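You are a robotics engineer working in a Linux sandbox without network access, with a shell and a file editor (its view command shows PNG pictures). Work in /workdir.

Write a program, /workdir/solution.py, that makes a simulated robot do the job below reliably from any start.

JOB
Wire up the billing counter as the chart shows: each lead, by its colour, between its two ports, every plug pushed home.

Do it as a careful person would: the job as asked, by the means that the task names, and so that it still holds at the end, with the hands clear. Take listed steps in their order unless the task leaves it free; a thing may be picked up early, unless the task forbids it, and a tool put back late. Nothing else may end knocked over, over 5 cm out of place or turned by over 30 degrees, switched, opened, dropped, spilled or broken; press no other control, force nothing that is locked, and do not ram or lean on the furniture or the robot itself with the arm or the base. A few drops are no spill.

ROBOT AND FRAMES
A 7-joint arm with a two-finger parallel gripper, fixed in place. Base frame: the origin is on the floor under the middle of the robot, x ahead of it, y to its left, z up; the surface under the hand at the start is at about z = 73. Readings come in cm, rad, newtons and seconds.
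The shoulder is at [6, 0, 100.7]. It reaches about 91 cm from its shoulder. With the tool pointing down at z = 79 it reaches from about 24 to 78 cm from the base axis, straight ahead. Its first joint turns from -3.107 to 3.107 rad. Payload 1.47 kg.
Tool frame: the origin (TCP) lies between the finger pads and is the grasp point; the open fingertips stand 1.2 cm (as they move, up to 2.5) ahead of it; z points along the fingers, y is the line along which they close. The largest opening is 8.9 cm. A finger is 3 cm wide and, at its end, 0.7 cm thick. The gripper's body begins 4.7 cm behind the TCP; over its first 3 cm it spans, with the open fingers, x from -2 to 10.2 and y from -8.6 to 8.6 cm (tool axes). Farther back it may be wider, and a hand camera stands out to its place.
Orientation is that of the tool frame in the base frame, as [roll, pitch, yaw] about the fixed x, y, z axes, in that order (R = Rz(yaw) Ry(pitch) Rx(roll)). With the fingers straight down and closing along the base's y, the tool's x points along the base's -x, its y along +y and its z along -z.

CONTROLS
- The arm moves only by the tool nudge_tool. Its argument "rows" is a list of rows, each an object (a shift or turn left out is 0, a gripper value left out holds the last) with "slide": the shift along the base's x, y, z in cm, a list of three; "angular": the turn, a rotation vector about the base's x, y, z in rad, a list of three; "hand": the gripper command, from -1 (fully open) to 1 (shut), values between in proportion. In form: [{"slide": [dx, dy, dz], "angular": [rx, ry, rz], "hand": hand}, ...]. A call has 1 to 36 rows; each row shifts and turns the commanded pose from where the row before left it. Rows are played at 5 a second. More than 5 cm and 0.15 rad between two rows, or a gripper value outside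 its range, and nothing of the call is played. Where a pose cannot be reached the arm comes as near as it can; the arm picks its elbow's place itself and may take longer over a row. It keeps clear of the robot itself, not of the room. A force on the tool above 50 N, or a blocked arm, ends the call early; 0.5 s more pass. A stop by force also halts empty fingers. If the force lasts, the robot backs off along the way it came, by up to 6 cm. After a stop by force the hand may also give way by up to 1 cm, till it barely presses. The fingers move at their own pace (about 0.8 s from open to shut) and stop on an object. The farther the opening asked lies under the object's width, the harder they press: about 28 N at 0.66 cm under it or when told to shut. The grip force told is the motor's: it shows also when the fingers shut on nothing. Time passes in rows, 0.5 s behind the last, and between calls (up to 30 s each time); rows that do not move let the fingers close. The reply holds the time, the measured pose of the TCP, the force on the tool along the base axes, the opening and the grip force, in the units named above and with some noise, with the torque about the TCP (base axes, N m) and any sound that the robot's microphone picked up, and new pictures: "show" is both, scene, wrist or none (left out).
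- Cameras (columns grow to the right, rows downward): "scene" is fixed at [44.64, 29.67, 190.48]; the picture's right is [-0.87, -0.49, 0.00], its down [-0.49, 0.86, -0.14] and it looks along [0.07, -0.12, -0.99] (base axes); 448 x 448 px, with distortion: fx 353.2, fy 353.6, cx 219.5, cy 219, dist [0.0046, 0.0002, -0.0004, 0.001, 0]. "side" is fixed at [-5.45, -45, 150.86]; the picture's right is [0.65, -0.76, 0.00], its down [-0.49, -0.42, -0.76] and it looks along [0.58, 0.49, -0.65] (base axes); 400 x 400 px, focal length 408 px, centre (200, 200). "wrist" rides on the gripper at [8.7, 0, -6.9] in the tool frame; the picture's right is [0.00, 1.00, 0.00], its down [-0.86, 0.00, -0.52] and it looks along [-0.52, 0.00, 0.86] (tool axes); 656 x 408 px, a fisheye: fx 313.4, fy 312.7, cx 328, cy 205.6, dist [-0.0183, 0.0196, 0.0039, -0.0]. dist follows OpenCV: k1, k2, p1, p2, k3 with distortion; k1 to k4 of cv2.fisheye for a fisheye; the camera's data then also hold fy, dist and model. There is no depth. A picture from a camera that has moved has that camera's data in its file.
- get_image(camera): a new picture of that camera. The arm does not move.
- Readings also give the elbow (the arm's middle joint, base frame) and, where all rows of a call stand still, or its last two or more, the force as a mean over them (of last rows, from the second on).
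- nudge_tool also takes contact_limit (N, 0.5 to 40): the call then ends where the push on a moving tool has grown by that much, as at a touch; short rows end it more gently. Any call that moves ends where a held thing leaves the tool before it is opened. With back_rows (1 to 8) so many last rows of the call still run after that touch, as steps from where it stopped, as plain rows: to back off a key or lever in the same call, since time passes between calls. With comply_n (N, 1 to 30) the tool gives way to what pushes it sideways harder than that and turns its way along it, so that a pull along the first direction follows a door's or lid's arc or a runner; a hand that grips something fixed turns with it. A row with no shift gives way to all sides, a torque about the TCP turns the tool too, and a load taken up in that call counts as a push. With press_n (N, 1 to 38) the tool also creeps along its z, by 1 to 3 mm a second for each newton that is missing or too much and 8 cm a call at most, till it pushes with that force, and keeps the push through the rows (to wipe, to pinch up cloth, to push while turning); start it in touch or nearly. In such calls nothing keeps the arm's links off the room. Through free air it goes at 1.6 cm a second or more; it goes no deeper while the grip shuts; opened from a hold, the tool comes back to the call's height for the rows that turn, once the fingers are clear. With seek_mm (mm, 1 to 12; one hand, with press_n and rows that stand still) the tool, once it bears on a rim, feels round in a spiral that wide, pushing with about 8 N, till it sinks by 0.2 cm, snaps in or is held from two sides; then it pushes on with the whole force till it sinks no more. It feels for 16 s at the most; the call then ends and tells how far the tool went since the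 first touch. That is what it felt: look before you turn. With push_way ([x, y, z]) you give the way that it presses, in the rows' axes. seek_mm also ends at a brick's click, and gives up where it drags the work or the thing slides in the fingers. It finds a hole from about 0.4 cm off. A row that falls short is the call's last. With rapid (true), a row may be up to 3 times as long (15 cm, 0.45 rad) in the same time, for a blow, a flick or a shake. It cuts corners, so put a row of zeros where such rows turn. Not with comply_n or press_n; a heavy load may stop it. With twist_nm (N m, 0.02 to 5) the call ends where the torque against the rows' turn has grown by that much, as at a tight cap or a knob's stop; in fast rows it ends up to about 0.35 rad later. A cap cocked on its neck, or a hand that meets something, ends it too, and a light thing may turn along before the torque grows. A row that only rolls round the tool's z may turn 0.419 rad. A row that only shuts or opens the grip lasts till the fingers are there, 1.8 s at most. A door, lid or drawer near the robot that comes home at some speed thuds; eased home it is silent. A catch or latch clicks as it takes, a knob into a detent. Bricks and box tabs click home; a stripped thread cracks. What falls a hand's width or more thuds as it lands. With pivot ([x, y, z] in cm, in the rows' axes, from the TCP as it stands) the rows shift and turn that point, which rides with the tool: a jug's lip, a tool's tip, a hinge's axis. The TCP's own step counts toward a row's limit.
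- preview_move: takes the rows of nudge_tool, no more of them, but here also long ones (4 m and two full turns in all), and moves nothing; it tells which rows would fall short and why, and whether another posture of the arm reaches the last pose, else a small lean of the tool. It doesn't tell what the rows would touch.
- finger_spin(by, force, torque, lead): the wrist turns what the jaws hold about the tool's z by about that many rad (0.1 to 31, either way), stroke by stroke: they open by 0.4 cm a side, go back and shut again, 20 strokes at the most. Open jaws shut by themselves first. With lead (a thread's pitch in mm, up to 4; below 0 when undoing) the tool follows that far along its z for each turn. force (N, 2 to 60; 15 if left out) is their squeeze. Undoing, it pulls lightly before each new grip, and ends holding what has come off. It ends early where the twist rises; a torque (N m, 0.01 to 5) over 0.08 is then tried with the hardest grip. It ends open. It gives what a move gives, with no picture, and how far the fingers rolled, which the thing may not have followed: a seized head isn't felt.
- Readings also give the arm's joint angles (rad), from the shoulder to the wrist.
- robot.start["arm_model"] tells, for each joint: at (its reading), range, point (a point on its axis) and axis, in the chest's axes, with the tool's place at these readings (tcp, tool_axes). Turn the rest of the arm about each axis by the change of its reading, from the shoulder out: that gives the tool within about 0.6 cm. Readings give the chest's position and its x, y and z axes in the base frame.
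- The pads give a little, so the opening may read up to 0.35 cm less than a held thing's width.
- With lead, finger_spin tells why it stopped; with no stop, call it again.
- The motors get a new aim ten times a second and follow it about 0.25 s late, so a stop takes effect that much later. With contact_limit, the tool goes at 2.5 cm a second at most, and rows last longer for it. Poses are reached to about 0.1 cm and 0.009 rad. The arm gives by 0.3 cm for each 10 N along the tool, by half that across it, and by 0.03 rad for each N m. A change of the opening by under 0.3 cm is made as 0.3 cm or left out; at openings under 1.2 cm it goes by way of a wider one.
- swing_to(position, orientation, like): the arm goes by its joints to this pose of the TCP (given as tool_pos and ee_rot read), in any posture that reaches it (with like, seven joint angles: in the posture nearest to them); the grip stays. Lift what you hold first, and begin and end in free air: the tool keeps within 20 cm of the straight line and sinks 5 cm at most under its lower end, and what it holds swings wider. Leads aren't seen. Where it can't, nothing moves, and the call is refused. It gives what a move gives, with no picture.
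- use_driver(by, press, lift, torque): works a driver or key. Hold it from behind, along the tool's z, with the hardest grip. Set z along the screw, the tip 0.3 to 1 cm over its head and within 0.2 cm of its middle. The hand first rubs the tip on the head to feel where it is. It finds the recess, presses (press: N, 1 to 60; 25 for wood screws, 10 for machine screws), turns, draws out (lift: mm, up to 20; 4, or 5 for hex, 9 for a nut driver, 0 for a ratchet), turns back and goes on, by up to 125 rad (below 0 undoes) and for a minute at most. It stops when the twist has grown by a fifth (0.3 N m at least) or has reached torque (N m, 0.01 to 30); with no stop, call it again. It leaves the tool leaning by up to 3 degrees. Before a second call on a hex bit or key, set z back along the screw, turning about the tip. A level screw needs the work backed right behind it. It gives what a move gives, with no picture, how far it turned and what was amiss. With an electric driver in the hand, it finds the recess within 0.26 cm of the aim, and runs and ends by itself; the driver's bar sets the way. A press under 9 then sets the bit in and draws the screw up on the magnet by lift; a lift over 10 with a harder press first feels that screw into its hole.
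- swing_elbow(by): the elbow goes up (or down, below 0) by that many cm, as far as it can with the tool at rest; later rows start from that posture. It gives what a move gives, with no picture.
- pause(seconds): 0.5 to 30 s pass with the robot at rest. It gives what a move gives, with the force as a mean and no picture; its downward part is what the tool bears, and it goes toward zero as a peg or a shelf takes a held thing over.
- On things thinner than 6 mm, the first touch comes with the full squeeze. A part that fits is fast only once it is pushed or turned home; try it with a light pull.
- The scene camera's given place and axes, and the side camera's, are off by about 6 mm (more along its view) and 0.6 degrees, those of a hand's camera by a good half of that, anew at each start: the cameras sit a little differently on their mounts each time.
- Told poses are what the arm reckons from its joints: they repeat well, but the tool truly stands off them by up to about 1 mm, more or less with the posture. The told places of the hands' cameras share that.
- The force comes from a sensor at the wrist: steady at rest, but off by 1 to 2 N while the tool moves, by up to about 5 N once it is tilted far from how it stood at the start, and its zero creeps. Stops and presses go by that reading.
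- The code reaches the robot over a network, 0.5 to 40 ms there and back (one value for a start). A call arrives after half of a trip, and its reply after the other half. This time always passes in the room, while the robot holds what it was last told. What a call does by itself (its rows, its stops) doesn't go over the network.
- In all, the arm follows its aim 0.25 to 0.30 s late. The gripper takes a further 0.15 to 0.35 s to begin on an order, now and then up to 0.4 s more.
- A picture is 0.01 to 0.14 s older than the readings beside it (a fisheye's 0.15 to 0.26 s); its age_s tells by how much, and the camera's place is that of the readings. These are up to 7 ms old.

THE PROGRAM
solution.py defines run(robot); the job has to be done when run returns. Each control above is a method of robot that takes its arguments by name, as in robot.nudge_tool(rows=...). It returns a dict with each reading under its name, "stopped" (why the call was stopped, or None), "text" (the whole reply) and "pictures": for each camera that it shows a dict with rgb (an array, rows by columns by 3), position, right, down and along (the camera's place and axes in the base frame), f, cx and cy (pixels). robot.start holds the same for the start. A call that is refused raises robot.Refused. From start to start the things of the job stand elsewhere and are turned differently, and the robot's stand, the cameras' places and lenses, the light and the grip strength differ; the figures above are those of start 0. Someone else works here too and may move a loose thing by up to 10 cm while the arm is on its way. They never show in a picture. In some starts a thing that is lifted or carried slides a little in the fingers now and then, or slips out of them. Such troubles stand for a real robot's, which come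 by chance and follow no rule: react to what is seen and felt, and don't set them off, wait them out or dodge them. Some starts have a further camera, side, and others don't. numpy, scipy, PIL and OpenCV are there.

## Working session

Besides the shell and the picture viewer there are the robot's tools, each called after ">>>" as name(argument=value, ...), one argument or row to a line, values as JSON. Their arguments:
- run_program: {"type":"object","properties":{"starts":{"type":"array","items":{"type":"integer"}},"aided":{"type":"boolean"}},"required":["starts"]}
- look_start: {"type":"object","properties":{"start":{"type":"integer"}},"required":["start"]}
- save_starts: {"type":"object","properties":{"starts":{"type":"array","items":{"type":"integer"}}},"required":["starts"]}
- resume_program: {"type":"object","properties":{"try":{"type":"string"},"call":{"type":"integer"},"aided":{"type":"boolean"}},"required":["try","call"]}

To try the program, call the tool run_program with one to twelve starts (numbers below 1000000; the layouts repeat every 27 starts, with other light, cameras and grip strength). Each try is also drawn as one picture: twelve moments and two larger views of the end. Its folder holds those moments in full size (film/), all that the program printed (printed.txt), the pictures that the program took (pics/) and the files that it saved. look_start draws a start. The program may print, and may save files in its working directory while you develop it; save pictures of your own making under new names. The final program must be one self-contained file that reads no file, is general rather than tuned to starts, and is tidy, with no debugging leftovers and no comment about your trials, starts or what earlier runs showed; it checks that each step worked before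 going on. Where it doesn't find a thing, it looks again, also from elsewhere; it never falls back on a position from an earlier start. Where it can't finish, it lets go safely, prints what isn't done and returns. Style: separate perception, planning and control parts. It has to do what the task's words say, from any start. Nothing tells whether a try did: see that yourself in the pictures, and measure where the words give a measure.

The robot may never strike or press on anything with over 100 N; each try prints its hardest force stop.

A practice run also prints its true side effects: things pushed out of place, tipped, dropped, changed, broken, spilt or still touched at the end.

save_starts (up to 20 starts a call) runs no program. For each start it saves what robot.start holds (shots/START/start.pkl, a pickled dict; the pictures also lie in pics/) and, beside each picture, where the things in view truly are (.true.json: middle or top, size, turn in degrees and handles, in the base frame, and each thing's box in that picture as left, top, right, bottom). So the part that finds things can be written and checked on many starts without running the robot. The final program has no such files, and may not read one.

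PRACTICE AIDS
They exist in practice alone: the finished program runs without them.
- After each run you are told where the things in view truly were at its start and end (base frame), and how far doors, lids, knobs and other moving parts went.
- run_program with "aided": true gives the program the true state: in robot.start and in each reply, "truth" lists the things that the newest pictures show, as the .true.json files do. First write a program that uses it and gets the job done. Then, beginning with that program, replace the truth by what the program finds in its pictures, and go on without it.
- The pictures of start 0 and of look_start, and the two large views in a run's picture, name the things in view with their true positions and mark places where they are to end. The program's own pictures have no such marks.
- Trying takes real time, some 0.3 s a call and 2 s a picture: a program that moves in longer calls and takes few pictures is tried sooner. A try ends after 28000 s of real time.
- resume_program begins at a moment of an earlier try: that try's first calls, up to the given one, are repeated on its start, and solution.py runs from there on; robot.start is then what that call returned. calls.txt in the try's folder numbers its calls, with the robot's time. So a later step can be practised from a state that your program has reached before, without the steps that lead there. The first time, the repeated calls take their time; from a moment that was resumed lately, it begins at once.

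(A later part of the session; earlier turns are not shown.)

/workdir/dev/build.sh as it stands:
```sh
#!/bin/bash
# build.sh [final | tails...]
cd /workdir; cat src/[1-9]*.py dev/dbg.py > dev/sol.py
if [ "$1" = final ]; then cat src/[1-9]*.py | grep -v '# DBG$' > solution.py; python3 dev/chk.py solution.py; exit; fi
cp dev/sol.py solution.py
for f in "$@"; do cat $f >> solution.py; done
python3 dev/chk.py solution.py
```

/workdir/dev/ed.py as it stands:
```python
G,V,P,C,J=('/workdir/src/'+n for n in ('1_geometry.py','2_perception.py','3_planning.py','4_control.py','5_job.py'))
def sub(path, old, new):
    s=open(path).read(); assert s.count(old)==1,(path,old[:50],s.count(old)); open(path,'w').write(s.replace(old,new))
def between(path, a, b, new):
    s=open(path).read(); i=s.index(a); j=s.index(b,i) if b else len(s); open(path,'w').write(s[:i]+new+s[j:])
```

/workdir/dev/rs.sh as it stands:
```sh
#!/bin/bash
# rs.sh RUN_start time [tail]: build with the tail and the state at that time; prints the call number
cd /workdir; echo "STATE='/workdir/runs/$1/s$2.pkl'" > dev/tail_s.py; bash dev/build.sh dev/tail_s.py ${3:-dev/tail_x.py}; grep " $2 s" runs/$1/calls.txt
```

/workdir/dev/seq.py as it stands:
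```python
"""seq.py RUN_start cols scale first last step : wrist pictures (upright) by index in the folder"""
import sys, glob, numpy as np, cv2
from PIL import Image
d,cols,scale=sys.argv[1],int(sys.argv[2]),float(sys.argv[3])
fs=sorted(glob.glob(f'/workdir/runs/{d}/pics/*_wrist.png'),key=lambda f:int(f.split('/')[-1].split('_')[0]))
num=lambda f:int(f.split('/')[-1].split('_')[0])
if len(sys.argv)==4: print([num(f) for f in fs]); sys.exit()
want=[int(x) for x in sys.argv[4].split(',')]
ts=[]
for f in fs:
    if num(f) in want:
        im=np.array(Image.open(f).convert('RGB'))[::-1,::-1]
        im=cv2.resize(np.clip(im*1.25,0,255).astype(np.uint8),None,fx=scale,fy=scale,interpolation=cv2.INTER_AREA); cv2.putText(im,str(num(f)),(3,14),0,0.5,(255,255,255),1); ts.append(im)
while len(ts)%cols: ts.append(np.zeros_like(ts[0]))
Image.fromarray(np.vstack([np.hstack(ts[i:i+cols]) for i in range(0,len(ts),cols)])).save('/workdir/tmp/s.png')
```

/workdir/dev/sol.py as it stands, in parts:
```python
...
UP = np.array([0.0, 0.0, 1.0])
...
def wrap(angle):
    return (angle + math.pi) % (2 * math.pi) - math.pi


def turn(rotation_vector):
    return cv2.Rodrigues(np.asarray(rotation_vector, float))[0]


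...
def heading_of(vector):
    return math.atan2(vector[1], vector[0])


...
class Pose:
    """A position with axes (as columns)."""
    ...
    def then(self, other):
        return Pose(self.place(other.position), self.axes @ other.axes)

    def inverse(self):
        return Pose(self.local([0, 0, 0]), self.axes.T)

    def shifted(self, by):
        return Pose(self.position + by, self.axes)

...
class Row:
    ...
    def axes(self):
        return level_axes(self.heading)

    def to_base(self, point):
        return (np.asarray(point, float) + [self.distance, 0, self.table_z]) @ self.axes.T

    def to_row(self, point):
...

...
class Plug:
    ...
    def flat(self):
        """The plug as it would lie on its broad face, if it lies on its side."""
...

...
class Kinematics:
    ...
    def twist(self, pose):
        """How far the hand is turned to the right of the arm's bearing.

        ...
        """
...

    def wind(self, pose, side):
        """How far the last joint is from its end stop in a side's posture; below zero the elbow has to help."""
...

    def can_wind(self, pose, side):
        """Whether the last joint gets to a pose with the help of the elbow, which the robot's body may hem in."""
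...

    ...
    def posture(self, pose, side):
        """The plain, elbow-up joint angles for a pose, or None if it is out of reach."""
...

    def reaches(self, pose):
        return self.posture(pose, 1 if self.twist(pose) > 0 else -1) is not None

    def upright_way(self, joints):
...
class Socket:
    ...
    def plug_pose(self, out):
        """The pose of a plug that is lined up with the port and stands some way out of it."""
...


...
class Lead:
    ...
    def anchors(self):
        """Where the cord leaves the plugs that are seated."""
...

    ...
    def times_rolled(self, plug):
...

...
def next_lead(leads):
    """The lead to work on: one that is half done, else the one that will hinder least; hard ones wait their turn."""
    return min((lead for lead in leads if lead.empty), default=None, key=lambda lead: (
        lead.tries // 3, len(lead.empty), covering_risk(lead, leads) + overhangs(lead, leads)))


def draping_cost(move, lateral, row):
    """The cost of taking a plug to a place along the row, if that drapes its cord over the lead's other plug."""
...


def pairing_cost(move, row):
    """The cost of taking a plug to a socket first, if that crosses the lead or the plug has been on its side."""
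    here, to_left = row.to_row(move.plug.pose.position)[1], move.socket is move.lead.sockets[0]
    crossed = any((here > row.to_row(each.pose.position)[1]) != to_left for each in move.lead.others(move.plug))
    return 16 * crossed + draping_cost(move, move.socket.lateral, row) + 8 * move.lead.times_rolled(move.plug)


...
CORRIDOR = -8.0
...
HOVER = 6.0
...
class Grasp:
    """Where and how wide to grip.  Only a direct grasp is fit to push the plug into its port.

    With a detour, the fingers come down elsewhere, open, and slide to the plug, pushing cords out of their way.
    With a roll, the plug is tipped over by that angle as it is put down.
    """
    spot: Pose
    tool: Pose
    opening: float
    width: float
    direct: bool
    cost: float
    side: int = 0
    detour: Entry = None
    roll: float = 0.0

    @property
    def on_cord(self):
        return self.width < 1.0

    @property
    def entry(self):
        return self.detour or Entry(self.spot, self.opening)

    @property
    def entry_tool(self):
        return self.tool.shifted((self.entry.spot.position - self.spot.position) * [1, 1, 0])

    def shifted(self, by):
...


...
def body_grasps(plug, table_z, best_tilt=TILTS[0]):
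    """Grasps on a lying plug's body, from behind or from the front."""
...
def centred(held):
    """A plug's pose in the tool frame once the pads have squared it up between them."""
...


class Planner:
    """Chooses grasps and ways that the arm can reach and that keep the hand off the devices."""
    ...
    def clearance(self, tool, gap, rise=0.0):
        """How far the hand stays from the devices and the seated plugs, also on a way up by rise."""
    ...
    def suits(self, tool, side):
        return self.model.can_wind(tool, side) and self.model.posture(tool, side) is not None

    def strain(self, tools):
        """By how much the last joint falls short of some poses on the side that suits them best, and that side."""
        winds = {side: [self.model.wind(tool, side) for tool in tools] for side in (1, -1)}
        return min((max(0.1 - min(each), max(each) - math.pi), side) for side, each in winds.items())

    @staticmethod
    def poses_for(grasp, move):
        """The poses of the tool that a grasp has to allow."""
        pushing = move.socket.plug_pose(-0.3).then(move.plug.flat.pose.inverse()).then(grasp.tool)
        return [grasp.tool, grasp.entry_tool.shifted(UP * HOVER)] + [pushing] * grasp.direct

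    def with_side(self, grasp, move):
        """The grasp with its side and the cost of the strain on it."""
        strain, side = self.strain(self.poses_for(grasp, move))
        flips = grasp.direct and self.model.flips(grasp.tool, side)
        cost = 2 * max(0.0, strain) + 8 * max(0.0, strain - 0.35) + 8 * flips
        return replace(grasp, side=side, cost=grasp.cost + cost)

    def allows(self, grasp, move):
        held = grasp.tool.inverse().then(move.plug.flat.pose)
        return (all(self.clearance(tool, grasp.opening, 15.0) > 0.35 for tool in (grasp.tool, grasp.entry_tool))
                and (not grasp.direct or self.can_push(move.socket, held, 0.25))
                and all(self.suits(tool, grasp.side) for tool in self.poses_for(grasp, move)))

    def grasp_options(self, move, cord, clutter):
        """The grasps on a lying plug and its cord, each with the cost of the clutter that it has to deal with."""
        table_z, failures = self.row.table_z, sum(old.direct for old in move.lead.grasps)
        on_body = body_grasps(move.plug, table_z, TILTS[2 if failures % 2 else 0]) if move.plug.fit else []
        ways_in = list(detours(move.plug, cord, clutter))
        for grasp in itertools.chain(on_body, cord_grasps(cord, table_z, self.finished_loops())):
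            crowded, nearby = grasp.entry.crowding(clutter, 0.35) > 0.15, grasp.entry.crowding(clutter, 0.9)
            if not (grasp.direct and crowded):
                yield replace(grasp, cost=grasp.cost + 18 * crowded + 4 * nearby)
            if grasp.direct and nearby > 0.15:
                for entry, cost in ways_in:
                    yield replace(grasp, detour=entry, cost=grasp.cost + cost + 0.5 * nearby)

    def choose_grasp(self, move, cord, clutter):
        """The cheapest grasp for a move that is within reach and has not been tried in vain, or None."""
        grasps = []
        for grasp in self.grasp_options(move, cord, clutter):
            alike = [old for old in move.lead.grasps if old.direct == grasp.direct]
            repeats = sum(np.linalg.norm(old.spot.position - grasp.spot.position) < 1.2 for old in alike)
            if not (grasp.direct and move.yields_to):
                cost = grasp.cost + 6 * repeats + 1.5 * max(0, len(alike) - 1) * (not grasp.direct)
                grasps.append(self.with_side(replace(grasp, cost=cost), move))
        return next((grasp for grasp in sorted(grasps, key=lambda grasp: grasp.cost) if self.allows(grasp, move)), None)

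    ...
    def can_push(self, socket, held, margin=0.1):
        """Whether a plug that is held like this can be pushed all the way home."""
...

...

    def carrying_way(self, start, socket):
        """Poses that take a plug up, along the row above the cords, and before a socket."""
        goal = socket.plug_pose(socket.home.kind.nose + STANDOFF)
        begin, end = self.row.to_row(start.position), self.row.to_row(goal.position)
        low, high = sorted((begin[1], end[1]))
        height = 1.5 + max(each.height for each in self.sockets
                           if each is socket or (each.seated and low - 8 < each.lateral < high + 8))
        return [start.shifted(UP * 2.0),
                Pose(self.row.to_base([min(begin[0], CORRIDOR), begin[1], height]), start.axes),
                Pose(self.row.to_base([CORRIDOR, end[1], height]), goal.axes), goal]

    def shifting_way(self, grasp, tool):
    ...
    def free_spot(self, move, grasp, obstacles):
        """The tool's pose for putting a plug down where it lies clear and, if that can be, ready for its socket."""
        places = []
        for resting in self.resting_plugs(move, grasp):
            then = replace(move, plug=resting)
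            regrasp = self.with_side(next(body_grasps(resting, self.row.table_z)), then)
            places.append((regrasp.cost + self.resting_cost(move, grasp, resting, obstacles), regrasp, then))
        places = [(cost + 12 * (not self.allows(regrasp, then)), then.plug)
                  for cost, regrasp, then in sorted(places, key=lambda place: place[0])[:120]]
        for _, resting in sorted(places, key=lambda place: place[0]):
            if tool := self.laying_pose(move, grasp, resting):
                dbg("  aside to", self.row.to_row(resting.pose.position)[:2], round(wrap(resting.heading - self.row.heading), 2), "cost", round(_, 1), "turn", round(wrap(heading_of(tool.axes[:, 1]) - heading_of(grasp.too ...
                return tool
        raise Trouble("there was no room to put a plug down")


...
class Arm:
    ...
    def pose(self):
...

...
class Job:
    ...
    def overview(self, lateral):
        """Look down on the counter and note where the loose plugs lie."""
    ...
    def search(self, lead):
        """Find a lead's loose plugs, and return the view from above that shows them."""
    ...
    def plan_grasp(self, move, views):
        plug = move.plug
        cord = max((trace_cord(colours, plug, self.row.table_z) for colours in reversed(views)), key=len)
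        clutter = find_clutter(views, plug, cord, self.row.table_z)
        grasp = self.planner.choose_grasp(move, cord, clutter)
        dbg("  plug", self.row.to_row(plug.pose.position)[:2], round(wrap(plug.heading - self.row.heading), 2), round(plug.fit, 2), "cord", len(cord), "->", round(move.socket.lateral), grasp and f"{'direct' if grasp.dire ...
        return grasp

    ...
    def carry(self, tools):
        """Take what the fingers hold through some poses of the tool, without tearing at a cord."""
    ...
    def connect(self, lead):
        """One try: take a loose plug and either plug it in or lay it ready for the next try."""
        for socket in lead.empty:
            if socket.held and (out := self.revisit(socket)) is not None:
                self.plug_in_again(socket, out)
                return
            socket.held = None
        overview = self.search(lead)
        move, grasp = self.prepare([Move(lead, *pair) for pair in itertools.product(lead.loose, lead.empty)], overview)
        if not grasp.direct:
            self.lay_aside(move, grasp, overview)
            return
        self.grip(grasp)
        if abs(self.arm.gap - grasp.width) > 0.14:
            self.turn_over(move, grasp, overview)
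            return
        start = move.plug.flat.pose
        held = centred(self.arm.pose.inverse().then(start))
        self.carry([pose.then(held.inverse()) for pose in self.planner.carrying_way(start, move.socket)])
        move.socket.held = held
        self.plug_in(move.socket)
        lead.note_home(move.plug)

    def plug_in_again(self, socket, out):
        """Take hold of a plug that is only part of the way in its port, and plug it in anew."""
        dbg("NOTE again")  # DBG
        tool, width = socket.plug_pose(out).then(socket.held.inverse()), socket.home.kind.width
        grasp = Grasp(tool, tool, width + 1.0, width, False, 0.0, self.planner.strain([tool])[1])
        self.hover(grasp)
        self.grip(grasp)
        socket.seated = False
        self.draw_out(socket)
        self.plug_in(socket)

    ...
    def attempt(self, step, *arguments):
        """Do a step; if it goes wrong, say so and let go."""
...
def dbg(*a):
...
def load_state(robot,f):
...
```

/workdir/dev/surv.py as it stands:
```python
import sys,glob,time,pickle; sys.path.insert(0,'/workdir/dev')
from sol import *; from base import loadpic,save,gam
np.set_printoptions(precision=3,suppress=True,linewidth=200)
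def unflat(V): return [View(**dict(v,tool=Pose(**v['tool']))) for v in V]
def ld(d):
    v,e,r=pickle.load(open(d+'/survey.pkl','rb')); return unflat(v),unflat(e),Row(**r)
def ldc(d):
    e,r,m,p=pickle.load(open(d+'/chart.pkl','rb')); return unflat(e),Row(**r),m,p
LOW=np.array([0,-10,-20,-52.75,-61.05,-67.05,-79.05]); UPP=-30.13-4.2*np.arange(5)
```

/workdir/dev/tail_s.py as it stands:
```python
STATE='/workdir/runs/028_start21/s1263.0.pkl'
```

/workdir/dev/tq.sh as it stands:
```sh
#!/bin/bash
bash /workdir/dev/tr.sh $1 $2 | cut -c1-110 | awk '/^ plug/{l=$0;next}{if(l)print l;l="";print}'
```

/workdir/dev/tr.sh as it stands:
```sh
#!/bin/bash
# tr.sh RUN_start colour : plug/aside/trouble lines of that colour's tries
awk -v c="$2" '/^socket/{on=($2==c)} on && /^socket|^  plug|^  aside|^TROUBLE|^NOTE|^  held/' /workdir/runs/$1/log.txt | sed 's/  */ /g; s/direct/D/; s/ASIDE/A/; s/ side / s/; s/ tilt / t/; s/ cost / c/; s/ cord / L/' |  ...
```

```bash
cd /workdir; cp dev/final_037.py solution.py; python3 dev/sm.py 038; bash dev/tq.sh 038_start73 purple | head -24; python3 - <<'E'
import re
L=open('runs/038_start73/log.txt').read().split('\n')
for i,l in enumerate(L):
    if 'could not slide' in l or 'viewpoint' in l or ('force' in l and '50' in l):
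        print(i,l[:60]); print('   ',re.sub(r' +',' ',L[i-1])[:260])
E
```

```text
72 S15/12 BL~ pu.24+ pu.26+ bl.19+ bl.22+ ye.18+ ye~ ye.17+ RE~ gr.26+ gr.26+ RE~ or.20+ or.20+ re^.18+ re~ re~ re~{pull [ 4. -1.  0.]}!(caught on something) re~ re~ re.18+ ch [-0.07 0.04 f0.81]
73 S16/12 BL~ pu~ pu.25+ pu~ pu~ pu~ bl.26+ bl.26+ ye%26+ PU~ ye~ ye~ ye.32+ RE~ gr.25+ gr!(to a viewpoint) gr!(had been seen) gr!(had been seen) or.25+ or.27+ re.20+ re~ re.20+ gr~ gr{pull [ 2.  3. -2.]}!(caught on something) gr{pull [ 3.  4. -1.]}!(caught on something) pu!(can't be reached) pu~ pu{rolled 1.21}~{tipped 1.05} gr!(to the plug) gr!(to the plug) gr!(to the plug) pu~{pull [ 0. -3.  1.]}!(caught on something) pu{rolled 0.59}!(of the fingers) pu~!(down on something) gr{hooked [0. 0. 0.]}{hooked [-1.  0.  2.]}~{pull [ 3. -3.  1.]}!(caught on something) gr^.20+ pu.23+ ch [-0.12 0.12 f0.80]
socket purple 2 try 1 160.8
 plug [-6.9 13.21] 0.19 0.91 L36 -> 24 A c5.8 at -0.6 w1.8 o3.4 s1 t0.25 k 8
 aside to [-11. 11.47] 0.14 c3.2 turn -0.19
socket purple 2 try 2 196.2
 plug [-10.77 11.39] -0.11 0.92 L30 -> 24 D c1.4 at -0.6 w1.8 o3.4 s1 t0.25 k 13
 held [-0.09 0.06] drop 0.13 pitch 0.03 fit 0.87 port [0.05 0.03] 0.93 k 14
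socket purple 1 try 1 256.5
 plug [-5.12 6.12] 0.21 0.92 L36 -> 6 A c5.9 at -0.6 w1.8 o3.4 s-1 t0.25 k 17
 aside to [-8. 8.47] -0.09 c2.3 turn -0.21
socket purple 1 try 2 302.6
 plug [-7.91 8.14] 0.17 0.92 L26 -> 6 A c6.0 at -0.6 w1.8 o3.4 s1 t0.25 k 19
 aside to [-8. 11.47] 0.04 c2.2 turn -0.17
socket purple 1 try 3 351.5
 plug [-7.87 11.32] 0.23 0.92 L36 -> 6 A c7.5 at -0.6 w1.8 o3.4 s1 t0.25 k 21
 aside to [-12. 11.47] -0.28 c2.4 turn -0.23
socket purple 1 try 4 1725.8
 plug [-10.39 12.82] 2.15 0.0 L21 -> 6 None k 106
TROUBLE the purple plug can't be reached
socket purple 1 try 5 1773.0
 plug [-11.64 14.65] -0.98 1.0 L36 -> 6 A c21.1 at -15.3 w0.4 o1.6 s1 t0.00 k 108
 aside to [-12. 23.47] -1.53 c49.6 turn -0.73
socket purple 1 try 6 1819.2
 plug [-10.38 21.86] 1.25 0.69 L0 -> 6 D c3.9 at -0.6 w1.8 o2.7 s-1 t0.25 k 110
NOTE rolled 1.21
502 TROUBLE the hand met something on its way to a viewpoint
     play 5 {'contact_limit': 5.0, 'show': 'wrist'} t1002.5 p[48.47 14.52 84.21] q[ 0.18 0.09 0.21 2.36 -0.34 0.65 -1.69] F[-1.9 -0.2 0. ] g3.48 stopped in row 2: the force on the tool changed by as much as was aske ["stopped in row 2: the force on the tool change
788    play 13 {'contact_limit': 6.0} t1650.3 p[44.68 13.13 87.3
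     play 5 {'contact_limit': 6.0} t1647.5 p[44.15 17.52 87.47] q[-0.62 -0.46 1.21 2.68 1.31 0.34 2.15] F[ 1.5 -1.4 -0.9] g1.67 
917 TROUBLE the fingers could not slide to the plug
     play 5 {'contact_limit': 5.0} t1928.6 p[43.64 15.96 76.34] q[ 2.71 -0.42 -2.18 2.79 0.63 -0.55 2.42] F[ 4.3 -1.2 2.4] g3.23 stopped in row 5: the force on the tool changed by as much as was aske ["stopped in row 5: the force on the tool changed by as much as 
934 TROUBLE the fingers could not slide to the plug
     play 12 {'contact_limit': 5.0} t1972.6 p[44.5 15.06 76.32] q[-0.04 0.29 0.48 2.81 0.32 -0.47 2.83] F[ 3.2 -0.5 1.3] g3.23 stopped in row 10: the force on the tool changed by as much as was ask ["stopped in row 10: the force on the tool changed by as much as w
951 TROUBLE the fingers could not slide to the plug
     play 11 {'contact_limit': 5.0} t2017.4 p[45. 14.33 76.31] q[ 0.02 0.3 0.46 2.79 0.43 -0.48 2.83] F[ 3.7 -0.8 1.7] g2.55 stopped in row 10: the force on the tool changed by as much as was ask ["stopped in row 10: the force on the tool changed by as much as was
1018    play 6 {'contact_limit': 6} t2180.8 p[44.59  8.72 76.04] 
     play 1 {'contact_limit': 10} t2178.9 p[44.69 8.69 78.65] q[ 0.23 0.11 -0.01 2.52 0. 0.52 -2.6 ] F[ 1.8 -2.6 0.1] g1.61 
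1021    play 3 {'contact_limit': 5.0} t2181.4 p[44.75  8.74 76.06
    socket green 1 try 10 2180.8
1023    play 3 {'contact_limit': 5.0} t2182.3 p[44.78  8.83 76.15
    NOTE hooked [0. 0. 0.]
1041    play 6 {'contact_limit': 6.0} t2224.6 p[30.21 10.91 76.51
     play 1 {'contact_limit': 6.0} t2220.1 p[38.79 9.01 76.52] q[0.23 0.03 0.04 2.72 0.01 0.4 2.78] F[ 1.4 -2.5 -0.3] g0.29 ['stops so far: 2, the hardest at 50 N']
```

```bash
cd /workdir; cat > dev/t_first.py <<'E'
import glob,re,collections,numpy as np
st=collections.defaultdict(list)
for f in glob.glob('runs/0[23]*_start*/log.txt'):
    if int(f[5:8])<22: continue
    cur=None; first={}; second={}; n2=collections.Counter(); last={}
    for l in open(f):
        m=re.match(r'socket (\w+) (\d) try',l)
        if m: cur=(m[1],int(m[2])); n2[cur]+=1
        elif l.startswith('socket'): cur=None
        m=re.search(r'-> (-?\d+) ',l)
        if m and cur and l.startswith('  plug'): last[cur]=int(m[1])
    for c in ('red','orange','green','purple','yellow','blue'):
        if (c,1) in last and (c,2) in last:
            left_first=last[c,2]>last[c,1]
            outer=left_first if c in('purple','yellow','blue') else not left_first
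            st[c,'outer first' if outer else 'inner first'].append(n2[c,1])
for k in sorted(st): print(k,len(st[k]),round(np.mean(st[k]),2),dict(sorted(collections.Counter(st[k]).items())))
E
python3 dev/t_first.py; bash dev/tq.sh 038_start72 red; cat dev/tail_x.py | head -30; cat dev/t_gr.py | head -30
```

```text
('blue', 'inner first') 29 1.76 {1: 22, 2: 4, 4: 1, 8: 1, 9: 1}
('blue', 'outer first') 16 1.38 {1: 12, 2: 2, 3: 2}
('green', 'outer first') 46 1.28 {1: 43, 2: 1, 3: 1, 11: 1}
('orange', 'inner first') 45 1.82 {1: 32, 2: 8, 4: 1, 6: 1, 7: 1, 8: 1, 9: 1}
('orange', 'outer first') 1 1.0 {1: 1}
('purple', 'inner first') 24 2.25 {1: 17, 2: 2, 3: 1, 4: 1, 7: 1, 9: 1, 10: 1}
('purple', 'outer first') 22 1.45 {1: 20, 2: 1, 10: 1}
('red', 'inner first') 15 2.27 {1: 7, 2: 4, 3: 2, 6: 1, 7: 1}
('red', 'outer first') 31 1.68 {1: 18, 2: 10, 3: 1, 4: 1, 7: 1}
('yellow', 'inner first') 44 1.93 {1: 22, 2: 18, 3: 1, 4: 1, 8: 1, 12: 1}
('yellow', 'outer first') 1 1.0 {1: 1}
socket red 2 try 1 962.7
 plug [-10.61 -14.14] 0.28 0.93 L14 -> -2 D c6.4 at -0.6 w1.4 o2.3 s-1 t0.25 DETOUR4.5 k 71
 held [-0.04 -0.11] drop 0.11 pitch 0.09 fit 0.81 port [ 0.02 -0.02] 0.79 k 72
socket red 1 try 1 1036.9
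 plug [ -8.18 -17.71] 0.32 0.93 L36 -> -35 A c17.4 at -9.3 w0.4 o1.6 s1 t0.00 k 77
 aside to [-13. -12.56] -0.82 c81.9 turn -0.74
socket red 1 try 2 1108.2
 plug [-15.41 -15.51] -0.9 0.81 L36 -> -35 A c15.1 at -16.3 w0.4 o1.6 s1 t0.00 k 79
 aside to [-14. -7.56] -1.75 c79.2 turn -0.36
socket red 1 try 3 1164.0
 plug [-18.84 -8.39] -1.44 0.89 L36 -> -35 A c14.0 at -5.5 w0.4 o1.6 s1 t0.00 k 82
 aside to [-16. 0.44] -1.88 c82.8 turn -0.44
NOTE pull [ 4. -1. 0.]
TROUBLE the lead caught on something
socket red 1 try 4 1227.8
 plug [-18.53 -9.21] -1.31 0.87 L36 -> -35 A c16.6 at -11.5 w0.4 o1.6 s1 t0.00 k 84
 aside to [-24. -4.56] -0.7 c72.8 turn 0.62
socket red 1 try 5 1282.7
 plug [-24.52 -6.94] -1.16 0.89 L36 -> -35 A c10.3 at -0.6 w1.4 o3.0 s1 t0.25 k 86
 aside to [-16. -21.56] -0.61 c6.3 turn 0.9
socket red 1 try 6 1350.5
 plug [-14.64 -22.31] -0.56 0.9 L36 -> -35 D c2.0 at -0.6 w1.4 o3.0 s-1 t0.25 k 88
 held [-0.01 0.04] drop 0.10 pitch 0.02 fit 0.82 port [0.01 0. ] 0.94 k 89

def run(robot):
    job=load_state(robot,STATE)
    lead=next_lead(job.leads); lead.tries=0; lead.grasps=[]; n=len(lead.empty)
    while len(lead.empty)==n and lead.tries<6:
        lead.tries+=1; dbg("socket", lead.colour, len(lead.empty), "try", lead.tries, job.arm.reply["time_s"])
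        job.attempt(job.connect,lead)
from surv import *
import pickle,sys
# t_gr.py RUN_start state k : why direct grasps are not taken
class R: start={}
def job_of(path):
    row,leads,mount,idle,start=pickle.load(open(path,'rb')); import sol
    row,leads=sol._unflat(row),sol._unflat(leads); return Planner(Kinematics(start),row,leads)
if __name__=='__main__':
    pl=job_of(sys.argv[1]); v,plug,g,clutter=kept(glob.glob(sys.argv[2]+'*')[0])
    lead=[l for l in pl.leads if l.colour==plug.colour][0]; cord=trace_cord(Colours(v),plug,73.0)
    print([(plug.pose.local(e.spot.position)[0].round(1),round(c,1)) for e,c in detours(plug,cord,clutter)])
    for s in lead.empty:
        m=Move(lead,plug,s)
        for g in sorted((pl.with_side(g,m) for g in pl.grasp_options(m,cord,clutter) if g.direct),key=lambda g:g.cost)[:8]:
            print(round(g.cost,1),g.side,round(math.acos(-g.tool.axes[2,2]),2),g.opening,g.detour and plug.pose.local(g.entry.spot.position)[0].round(1),[round(pl.clearance(t,g.opening,15),2) for t in (g.tool,g.entry_tool)],[(round(pl.model.wind(t,g.side),2),pl.suits(t,g.side)) for t in pl.poses_for(g,m)])
```

```bash
cd /workdir/dev; python3 - <<'E'
from ed import *
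sub(P,'''    With a roll, the plug is tipped over by that angle as it is put down.
    """''','''    With a roll, the plug is tipped over by that angle as it is put down.  A grasp that turns round begins in the
    posture of its side and ends in the other one, which puts a twist into the cord.
    """''')
sub(P,'''    roll: float = 0.0

    @property
    def on_cord''','''    roll: float = 0.0
    turns_round: bool = False

    @property
    def on_cord''')
between(P,'''    def strain(self, tools):''','''    def grasp_options(''','''    @staticmethod
    def poses_for(grasp, move):
        """The poses of the tool that a grasp has to allow, each with its side."""
        pushing = move.socket.plug_pose(-0.3).then(move.plug.flat.pose.inverse()).then(grasp.tool)
        return ([(grasp.tool, grasp.side), (grasp.entry_tool.shifted(UP * HOVER), grasp.side)]
                + [(pushing, -grasp.side if grasp.turns_round else grasp.side)] * grasp.direct)

    def with_sides(self, grasp, move):
        """The grasp in each posture of the arm, with the cost of the strain on it."""
        may_turn = grasp.direct and move.lead.anchors
        for side, turns_round in itertools.product((1, -1), (False, True) if may_turn else (False,)):
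            option = replace(grasp, side=side, turns_round=turns_round)
            winds = [self.model.wind(*each) for each in self.poses_for(option, move)]
            strain = max(0.0, 0.1 - min(winds), max(winds) - math.pi)
            flips = grasp.direct and self.model.flips(grasp.tool, side)
            cost = 2 * strain + 8 * max(0.0, strain - 0.35) + 8 * flips + 6.5 * turns_round
            yield replace(option, cost=grasp.cost + cost)

    def allows(self, grasp, move):
        held, poses = grasp.tool.inverse().then(move.plug.flat.pose), self.poses_for(grasp, move)
        return (all(self.model.can_wind(*each) for each in poses)
                and all(self.clearance(tool, grasp.opening, 15.0) > 0.35 for tool in (grasp.tool, grasp.entry_tool))
                and (not grasp.direct or self.can_push(move.socket, held, 0.25))
                and all(self.suits(*each) for each in poses))

''')
sub(P,"grasps.append(self.with_side(replace(grasp, cost=cost), move))","grasps += self.with_sides(replace(grasp, cost=cost), move)")
sub(P,'''            regrasp = self.with_side(next(body_grasps(resting, self.row.table_z)), then)
''','''            regrasps = self.with_sides(next(body_grasps(resting, self.row.table_z)), then)
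            regrasp = min(regrasps, key=lambda option: option.cost)
''')
sub(P,'''    def carrying_way(self, start, socket):
        """Poses that take a plug up, along the row above the cords, and before a socket."""
        goal''','''    def turning_way(self, start, lead, side):
        """Poses that take a plug high above its cord and turn it most of the long way round to face the row."""
        into, left, _ = self.row.to_row(start.position)
        anchor = self.row.to_row(lead.anchors[0])[1]
        place = self.row.to_base([-16.0, np.clip(left, anchor - 18, anchor + 18), 20.0])
        angle = wrap(self.row.heading - heading_of(start.axes[:, 0])) - side * 2 * math.pi
        return [Pose(self.row.to_base([min(into, CORRIDOR), left, 12.0]), start.axes),
                *(Pose(place, turn(UP * angle * part / 6) @ start.axes) for part in range(6))]

    def carrying_way(self, move, grasp):
        """Poses that take a plug up, along the row above the cords, and before its socket."""
        start, socket = move.plug.flat.pose, move.socket
        goal''')
sub(P,'''        return [start.shifted(UP * 2.0),
                Pose(self.row.to_base([min(begin[0], CORRIDOR), begin[1], height]), start.axes),
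                Pose(self.row.to_base([CORRIDOR, end[1], height]), goal.axes), goal]
''','''        rising = (self.turning_way(start, move.lead, grasp.side) if grasp.turns_round
                  else [Pose(self.row.to_base([min(begin[0], CORRIDOR), begin[1], height]), start.axes)])
        return [start.shifted(UP * 2.0), *rising, Pose(self.row.to_base([CORRIDOR, end[1], height]), goal.axes), goal]
''')
sub(J,'''        start = move.plug.flat.pose
        held = centred(self.arm.pose.inverse().then(start))
        self.carry([pose.then(held.inverse()) for pose in self.planner.carrying_way(start, move.socket)])
''','''        held = centred(self.arm.pose.inverse().then(move.plug.flat.pose))
        self.carry([pose.then(held.inverse()) for pose in self.planner.carrying_way(move, grasp)])
''')
sub(J,"0.0, self.planner.strain([tool])[1])","0.0, self.arm.model.side_for(tool))")
sub(P,'''    def reaches(self, pose):
        return self.posture(pose, 1 if self.twist(pose) > 0 else -1) is not None
''','''    def side_for(self, pose):
        return 1 if self.twist(pose) > 0 else -1

    def reaches(self, pose):
        return self.posture(pose, self.side_for(pose)) is not None
''')
sub(P,'''        lead.tries // 3, len(lead.empty), covering_risk''','''        lead.tries * len(lead.empty) // 6, len(lead.empty), covering_risk''')
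sub(P,'''    """The cost of taking a plug to a socket first, if that crosses the lead or the plug has been on its side."""
''','''    """The cost of taking a plug to a socket first, if that crosses the lead or the plug has been on its side.

    The socket that is farther from the arm had better come first, as the other one suits both of its postures.
    """
''')
sub(P,'''    return 16 * crossed + draping_cost(move, move.socket.lateral, row) + 8 * move.lead.times_rolled(move.plug)
''','''    nearer = any(abs(each.lateral) > abs(move.socket.lateral) + 5 for each in move.lead.empty)
    return (16 * crossed + 2.5 * nearer + draping_cost(move, move.socket.lateral, row)
            + 8 * move.lead.times_rolled(move.plug))
''')
sub(J,'''+ (f" DETOUR''','''+ " ROUND" * grasp.turns_round + (f" DETOUR''')
E
cd ..; grep -n "with_side\b\|\.strain" src/*; bash dev/rs.sh 038_start72 1282.7; bash dev/rs.sh 038_start73 256.5; awk 'length>120 && !/DBG/' src/*
```

```text
472 1282.7 s nudge_tool
93 256.5 s nudge_tool
```

>>> resume_program(
  try="038_start73",
  call=93,
)

```text
start 73: the program ran to its end; ended at 317 s after 26 calls; force stops 0; side effects: none; picture: runs/039_start73/film.png
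truly, at the start (base frame, cm): yellow lead middle [28.3, 38.6, 73.3]; yellow plug middle [40.1, 46.6, 73.7], turned -70.0 degrees; yellow plug middle [42.6, 39.9, 73.7], turned -70.0 degrees; blue lead middle [24.5, 24.6, 73.3]; blue plug middle [38.6, 24.9, 73.6], turned -104.0 degrees; blue plug middle [36.9, 17.9, 73.6], turned -104.0 degrees; purple lead middle [36.5, 7.8, 73.4]; purple plug middle [49.3, 13.3, 73.6], turned -79.0 degrees; purple plug middle [50.6, 6.4, 73.6], turned -88.0 degrees; green lead middle [31.6, 0.8, 73.4]; green plug middle [44.9, -0.5, 73.7], turned -113.0 degrees; green plug middle [44.3, -7.2, 73.7], turned -112.0 degrees; red lead middle [31.1, -21.7, 73.4]; red plug middle [44.2, -17.0, 73.7], turned -85.0 degrees; red plug middle [45.2, -24.2, 73.7], turned -86.0 degrees; orange lead middle [40.8, -21.5, 73.3]
truly, at the end (base frame, cm): yellow lead middle [28.3, 38.6, 73.3]; yellow plug middle [40.1, 46.6, 73.7], turned -70.0 degrees; yellow plug middle [42.6, 39.9, 73.7], turned -70.0 degrees; blue lead middle [29.9, 17.6, 73.3]; blue plug middle [38.9, 25.0, 73.6], turned -92.0 degrees; blue plug middle [46.2, 17.5, 73.6], turned -86.0 degrees; purple lead middle [42.6, 14.4, 76.7]; purple plug middle [54.9, 24.5, 76.9], turned -89.0 degrees; purple plug middle [54.9, 6.0, 83.4], turned -90.0 degrees; green lead middle [35.5, 5.3, 73.5]; green plug middle [46.5, -1.0, 73.7], turned -148.0 degrees; green plug middle [44.2, -7.1, 73.7], turned -124.0 degrees; red lead middle [31.1, -21.7, 73.4]; red plug middle [44.2, -17.0, 73.7], turned -85.0 degrees; red plug middle [45.2, -24.2, 73.7], turned -86.0 degrees; orange lead middle [40.8, -21.5, 73.3]
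```

```bash
cd /workdir; cat > dev/tail_round.py <<'E'

_ws=Planner.with_sides
Planner.with_sides=lambda self,g,m:[replace(o,cost=o.cost-6.4*o.turns_round) for o in _ws(self,g,m)]
def run(robot):
    job=load_state(robot,STATE)
    lead=min((l for l in job.leads if l.empty),key=lambda l:len(l.empty)); lead.tries=0; lead.grasps=[]; n=len(lead.empty)
    while len(lead.empty)==n and lead.tries<3:
        lead.tries+=1; dbg("socket", lead.colour, len(lead.empty), "try", lead.tries, job.arm.reply["time_s"])
        job.attempt(job.connect,lead)
    job.overview(np.mean([s.lateral for s in lead.sockets]))
E
bash dev/rs.sh 038_start72 1282.7 dev/tail_round.py; grep '^socket yellow' runs/038_start72/log.txt runs/035_start4[57]/log.txt; grep '^socket red' runs/035_start48/log.txt | sed -n 2,4p
```

```text
472 1282.7 s nudge_tool
runs/038_start72/log.txt:socket yellow 2 try 1 401.1
runs/038_start72/log.txt:socket yellow 1 try 1 463.6
runs/038_start72/log.txt:socket yellow 1 try 2 519.5
runs/035_start45/log.txt:socket yellow 2 try 1 391.8
runs/035_start45/log.txt:socket yellow 1 try 1 453.6
runs/035_start45/log.txt:socket yellow 1 try 2 509.4
runs/035_start47/log.txt:socket yellow 2 try 1 374.4
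runs/035_start47/log.txt:socket yellow 1 try 1 438.9
runs/035_start47/log.txt:socket yellow 1 try 2 495.2
socket red 1 try 1 606.6
socket red 1 try 2 653.4
socket red 1 try 3 710.3
```

>>> resume_program(
  try="038_start72",
  call=472,
)

```text
start 72: the program ran to its end; ended at 1397 s after 40 calls; force stops 0; side effects: none; picture: runs/040_start72/film.png
truly, at the start (base frame, cm): yellow lead middle [-6.7, 60.8, 73.3]; yellow plug middle [5.3, 68.5, 73.7], turned -72.0 degrees; yellow plug middle [7.5, 61.6, 73.7], turned -72.0 degrees; blue lead middle [9.2, 55.5, 73.3]; blue plug middle [19.8, 64.7, 73.6], turned -64.0 degrees; blue plug middle [23.0, 58.3, 73.6], turned -64.0 degrees; purple lead middle [19.7, 42.2, 73.3]; purple plug middle [25.9, 54.8, 73.6], turned -41.0 degrees; purple plug middle [31.4, 50.1, 73.6], turned -41.0 degrees; green lead middle [31.2, 26.1, 73.3]; green plug middle [39.4, 37.8, 73.7], turned -50.0 degrees; green plug middle [44.1, 32.3, 73.7], turned -50.0 degrees; red lead middle [49.7, 15.0, 73.4]; red plug middle [49.9, 29.5, 73.7], turned -13.0 degrees; red plug middle [56.4, 26.7, 73.7], turned -16.0 degrees; orange lead middle [55.3, 7.9, 73.4]
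truly, at the end (base frame, cm): yellow lead middle [22.3, 53.0, 76.8]; yellow plug middle [21.7, 70.4, 77.0], turned -44.0 degrees; yellow plug middle [38.8, 53.3, 83.4], turned -45.0 degrees; blue lead middle [18.2, 58.8, 76.7]; blue plug middle [14.5, 77.3, 77.0], turned -44.0 degrees; blue plug middle [35.7, 56.1, 83.4], turned -45.0 degrees; purple lead middle [26.9, 47.4, 76.7]; purple plug middle [28.6, 63.2, 76.9], turned -44.0 degrees; purple plug middle [41.7, 50.2, 83.3], turned -45.0 degrees; green lead middle [46.7, 28.2, 76.8]; green plug middle [51.8, 40.3, 77.0], turned -46.0 degrees; green plug middle [57.7, 34.4, 77.0], turned -47.0 degrees; red lead middle [51.6, 27.6, 79.0]; red plug middle [47.6, 44.2, 83.4], turned -45.0 degrees; red plug middle [70.3, 21.5, 76.9], turned -46.0 degrees; orange lead middle [46.4, 29.6, 77.7]
```

```bash
cd /workdir; bash dev/tq.sh 040_start72 red; grep '^   play' runs/040_start72/log.txt | sed -n 12,26p | sed 's/  */ /g' | cut -c1-150; python3 dev/seq.py 040_start72 3 0.6; K=$(python3 dev/seq.py 040_start72 3 0.6 | tr -d '[] ' | awk -F, '{print $(NF-2)","$(NF-1)","$NF}'); python3 dev/seq.py 040_start72 3 0.6 $K
```

```text
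socket red 1 try 1 1282.7
 plug [-24.52 -6.93] -1.16 0.89 L36 -> -35 D c1.4 at -0.6 w1.4 o3.0 s1 t0.25 ROUND k 2
 held [-0.03 -0.06] drop 0.11 pitch 0.07 fit 0.84 port [-0.01 -0.02] 0.95 k 3
 play 1 {} t1326.7 p[33.38 25.12 75.94] q[ 0.5 0.12 0.26 2.64 -0.78 0.37 -1.29] F[ 0.5 -0.4 0.7] g1.4 
 play 2 {'contact_limit': 6.0} t1328.1 p[33.35 25.13 77.89] q[ 0.49 0.05 0.29 2.65 -0.64 0.41 -1.41] F[ 0.5 -0.4 0.7] g1.4 
 play 5 {'contact_limit': 6.0} t1332.4 p[33.33 25.18 87.3 ] q[ 0.56 -0.25 0.28 2.62 -0.26 0.68 -1.74] F[ 0.9 -0.5 0.2] g1.4 
 play 6 {'contact_limit': 6.0} t1337.6 p[39.43 31.12 95.19] q[ 0.56 -0.09 0.28 2.21 -0.26 0.94 -1.78] F[ 0.8 -0.7 0.7] g1.4 
 play 7 {'contact_limit': 6.0} t1339.6 p[40.18 31.89 95.31] q[ 0.56 0.1 0.3 1.95 -0.26 1.23 -0.94] F[ 0.6 -0.4 0.6] g1.4 
 play 7 {'contact_limit': 6.0} t1341.7 p[41.12 31.7 95.19] q[ 0.56 0.23 0.23 1.78 -0.12 1.4 -0.23] F[ 0.4 -0.4 0.7] g1.4 
 play 7 {'contact_limit': 6.0} t1343.7 p[41.57 30.94 95.19] q[0.53 0.2 0.15 1.81 0.09 1.36 0.44] F[0.1 0.1 0.4] g1.4 
 play 7 {'contact_limit': 6.0} t1345.6 p[41.39 30.08 95.36] q[0.51 0.06 0.09 2.01 0.25 1.17 1.14] F[ 0.7 -0.7 0.2] g1.4 
 play 7 {'contact_limit': 6.0} t1347.6 p[40.57 29.63 95.2 ] q[ 0.49 -0.12 0.13 2.26 0.29 0.89 1.95] F[ 0.9 -0.1 0.4] g1.4 
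 play 15 {'contact_limit': 6.0} t1359.7 p[64.9 15.9 87.12] q[ 0.31 0.43 -0.09 1.82 0.28 0.69 2.39] F[ 0.4 -0.1 0.4] g1.4 
 play 5 {'contact_limit': 6.0} t1363.6 p[66.79 18.11 79.25] q[ 0.33 0.64 -0.07 1.75 0.3 0.56 2.39] F[0.2 0.1 0.7] g1.4 
 play 4 {'contact_limit': 10, 'show': 'wrist'} t1365.0 p[66.9 18. 79.25] q[ 0.32 0.64 -0.07 1.74 0.31 0.56 2.37] F[0.3 0.1 0.9] g1.4 
 play 5 {'contact_limit': 8} t1366.7 p[68.52 19.67 79.2 ] q[ 0.35 0.7 -0.09 1.64 0.29 0.61 2.43] F[ 0.5 -0.2 0.4] g1.4 
 play 2 {} t1367.6 p[68.48 19.75 79.32] q[ 0.34 0.69 -0.07 1.64 0.3 0.61 2.41] F[0.4 0. 0.4] g1.4 
 play 2 {} t1368.6 p[68.6 19.74 79.19] q[ 0.34 0.7 -0.07 1.63 0.3 0.61 2.41] F[0.6 0. 0.5] g1.4 
[533, 538, 555, 568, 571]
```

View /workdir/tmp/s.png

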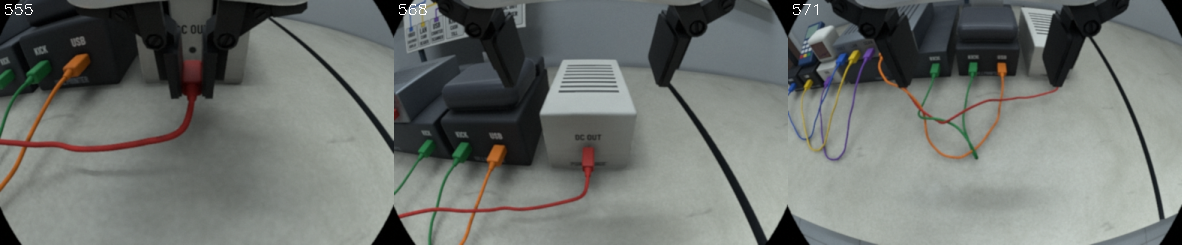

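```bash
cd /workdir; bash dev/rs.sh 038_start72 463.6 dev/tail_round.py
```

```text
169 463.6 s nudge_tool
```

>>> resume_program(
  try="038_start72",
  call=169,
)

```text
start 72: the program ran to its end; ended at 561 s after 34 calls; force stops 0; side effects: none; picture: runs/041_start72/film.png
truly, at the start (base frame, cm): yellow lead middle [-6.7, 60.8, 73.3]; yellow plug middle [5.3, 68.5, 73.7], turned -72.0 degrees; yellow plug middle [7.5, 61.6, 73.7], turned -72.0 degrees; blue lead middle [9.2, 55.5, 73.3]; blue plug middle [19.8, 64.7, 73.6], turned -64.0 degrees; blue plug middle [23.0, 58.3, 73.6], turned -64.0 degrees; purple lead middle [19.7, 42.2, 73.3]; purple plug middle [25.9, 54.8, 73.6], turned -41.0 degrees; purple plug middle [31.4, 50.1, 73.6], turned -41.0 degrees; green lead middle [31.2, 26.1, 73.3]; green plug middle [39.4, 37.8, 73.7], turned -50.0 degrees; green plug middle [44.1, 32.3, 73.7], turned -50.0 degrees; red lead middle [49.7, 15.0, 73.4]; red plug middle [49.9, 29.5, 73.7], turned -13.0 degrees; red plug middle [56.4, 26.7, 73.7], turned -16.0 degrees; orange lead middle [55.3, 7.9, 73.4]
truly, at the end (base frame, cm): yellow lead middle [24.0, 56.8, 77.5]; yellow plug middle [21.7, 70.4, 76.9], turned -45.0 degrees; yellow plug middle [38.8, 53.3, 83.4], turned -45.0 degrees; blue lead middle [18.1, 58.9, 76.7]; blue plug middle [14.5, 77.3, 77.0], turned -44.0 degrees; blue plug middle [35.7, 56.1, 83.4], turned -45.0 degrees; purple lead middle [27.0, 47.3, 76.7]; purple plug middle [28.6, 63.2, 76.9], turned -44.0 degrees; purple plug middle [41.7, 50.1, 83.3], turned -45.0 degrees; green lead middle [31.2, 26.1, 73.3]; green plug middle [39.4, 37.8, 73.7], turned -50.0 degrees; green plug middle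 [44.1, 32.3, 73.7], turned -50.0 degrees; red lead middle [49.7, 15.0, 73.4]; red plug middle [49.9, 29.5, 73.7], turned -13.0 degrees; red plug middle [56.4, 26.7, 73.7], turned -16.0 degrees; orange lead middle [55.3, 7.9, 73.4]
```

```bash
cd /workdir; bash dev/tq.sh 041_start72 yellow; K=$(python3 dev/seq.py 041_start72 3 0.6 | tr -d '[] ' | awk -F, '{print $(NF-2)","$(NF-1)","$NF}'); python3 dev/seq.py 041_start72 3 0.6 $K
```

```text
socket yellow 1 try 1 463.6
 plug [-13.48 43.68] 1.22 0.9 L36 -> 34 D c1.4 at -0.6 w1.7 o3.3 s-1 t0.25 ROUND k 2
 held [-0.05 -0.04] drop 0.06 pitch 0.04 fit 0.82 port [-0. 0.02] 0.85 k 3
```

View /workdir/tmp/s.png

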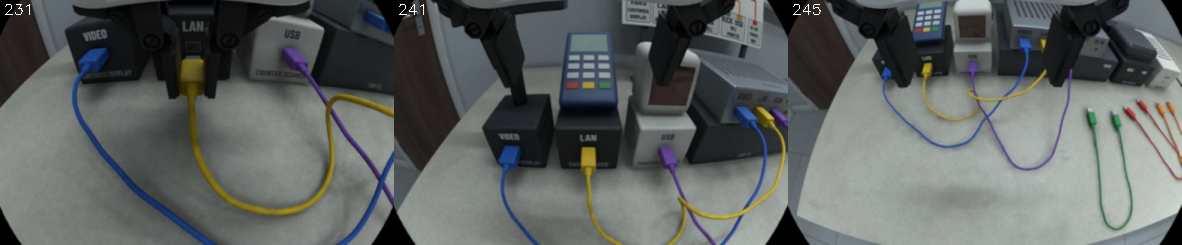

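```bash
cd /workdir; sed -i 's/ROUND/ROUND/' dev/sm.py; grep -n 'DETOUR' dev/sm.py | head -3; bash dev/build.sh; rm -rf dev/src_042; cp -r src dev/src_042
```

```text
11:        if "'contact_limit'" not in l and l.startswith('  plug'): det='DETOUR' in l
unused ['load_state']
```

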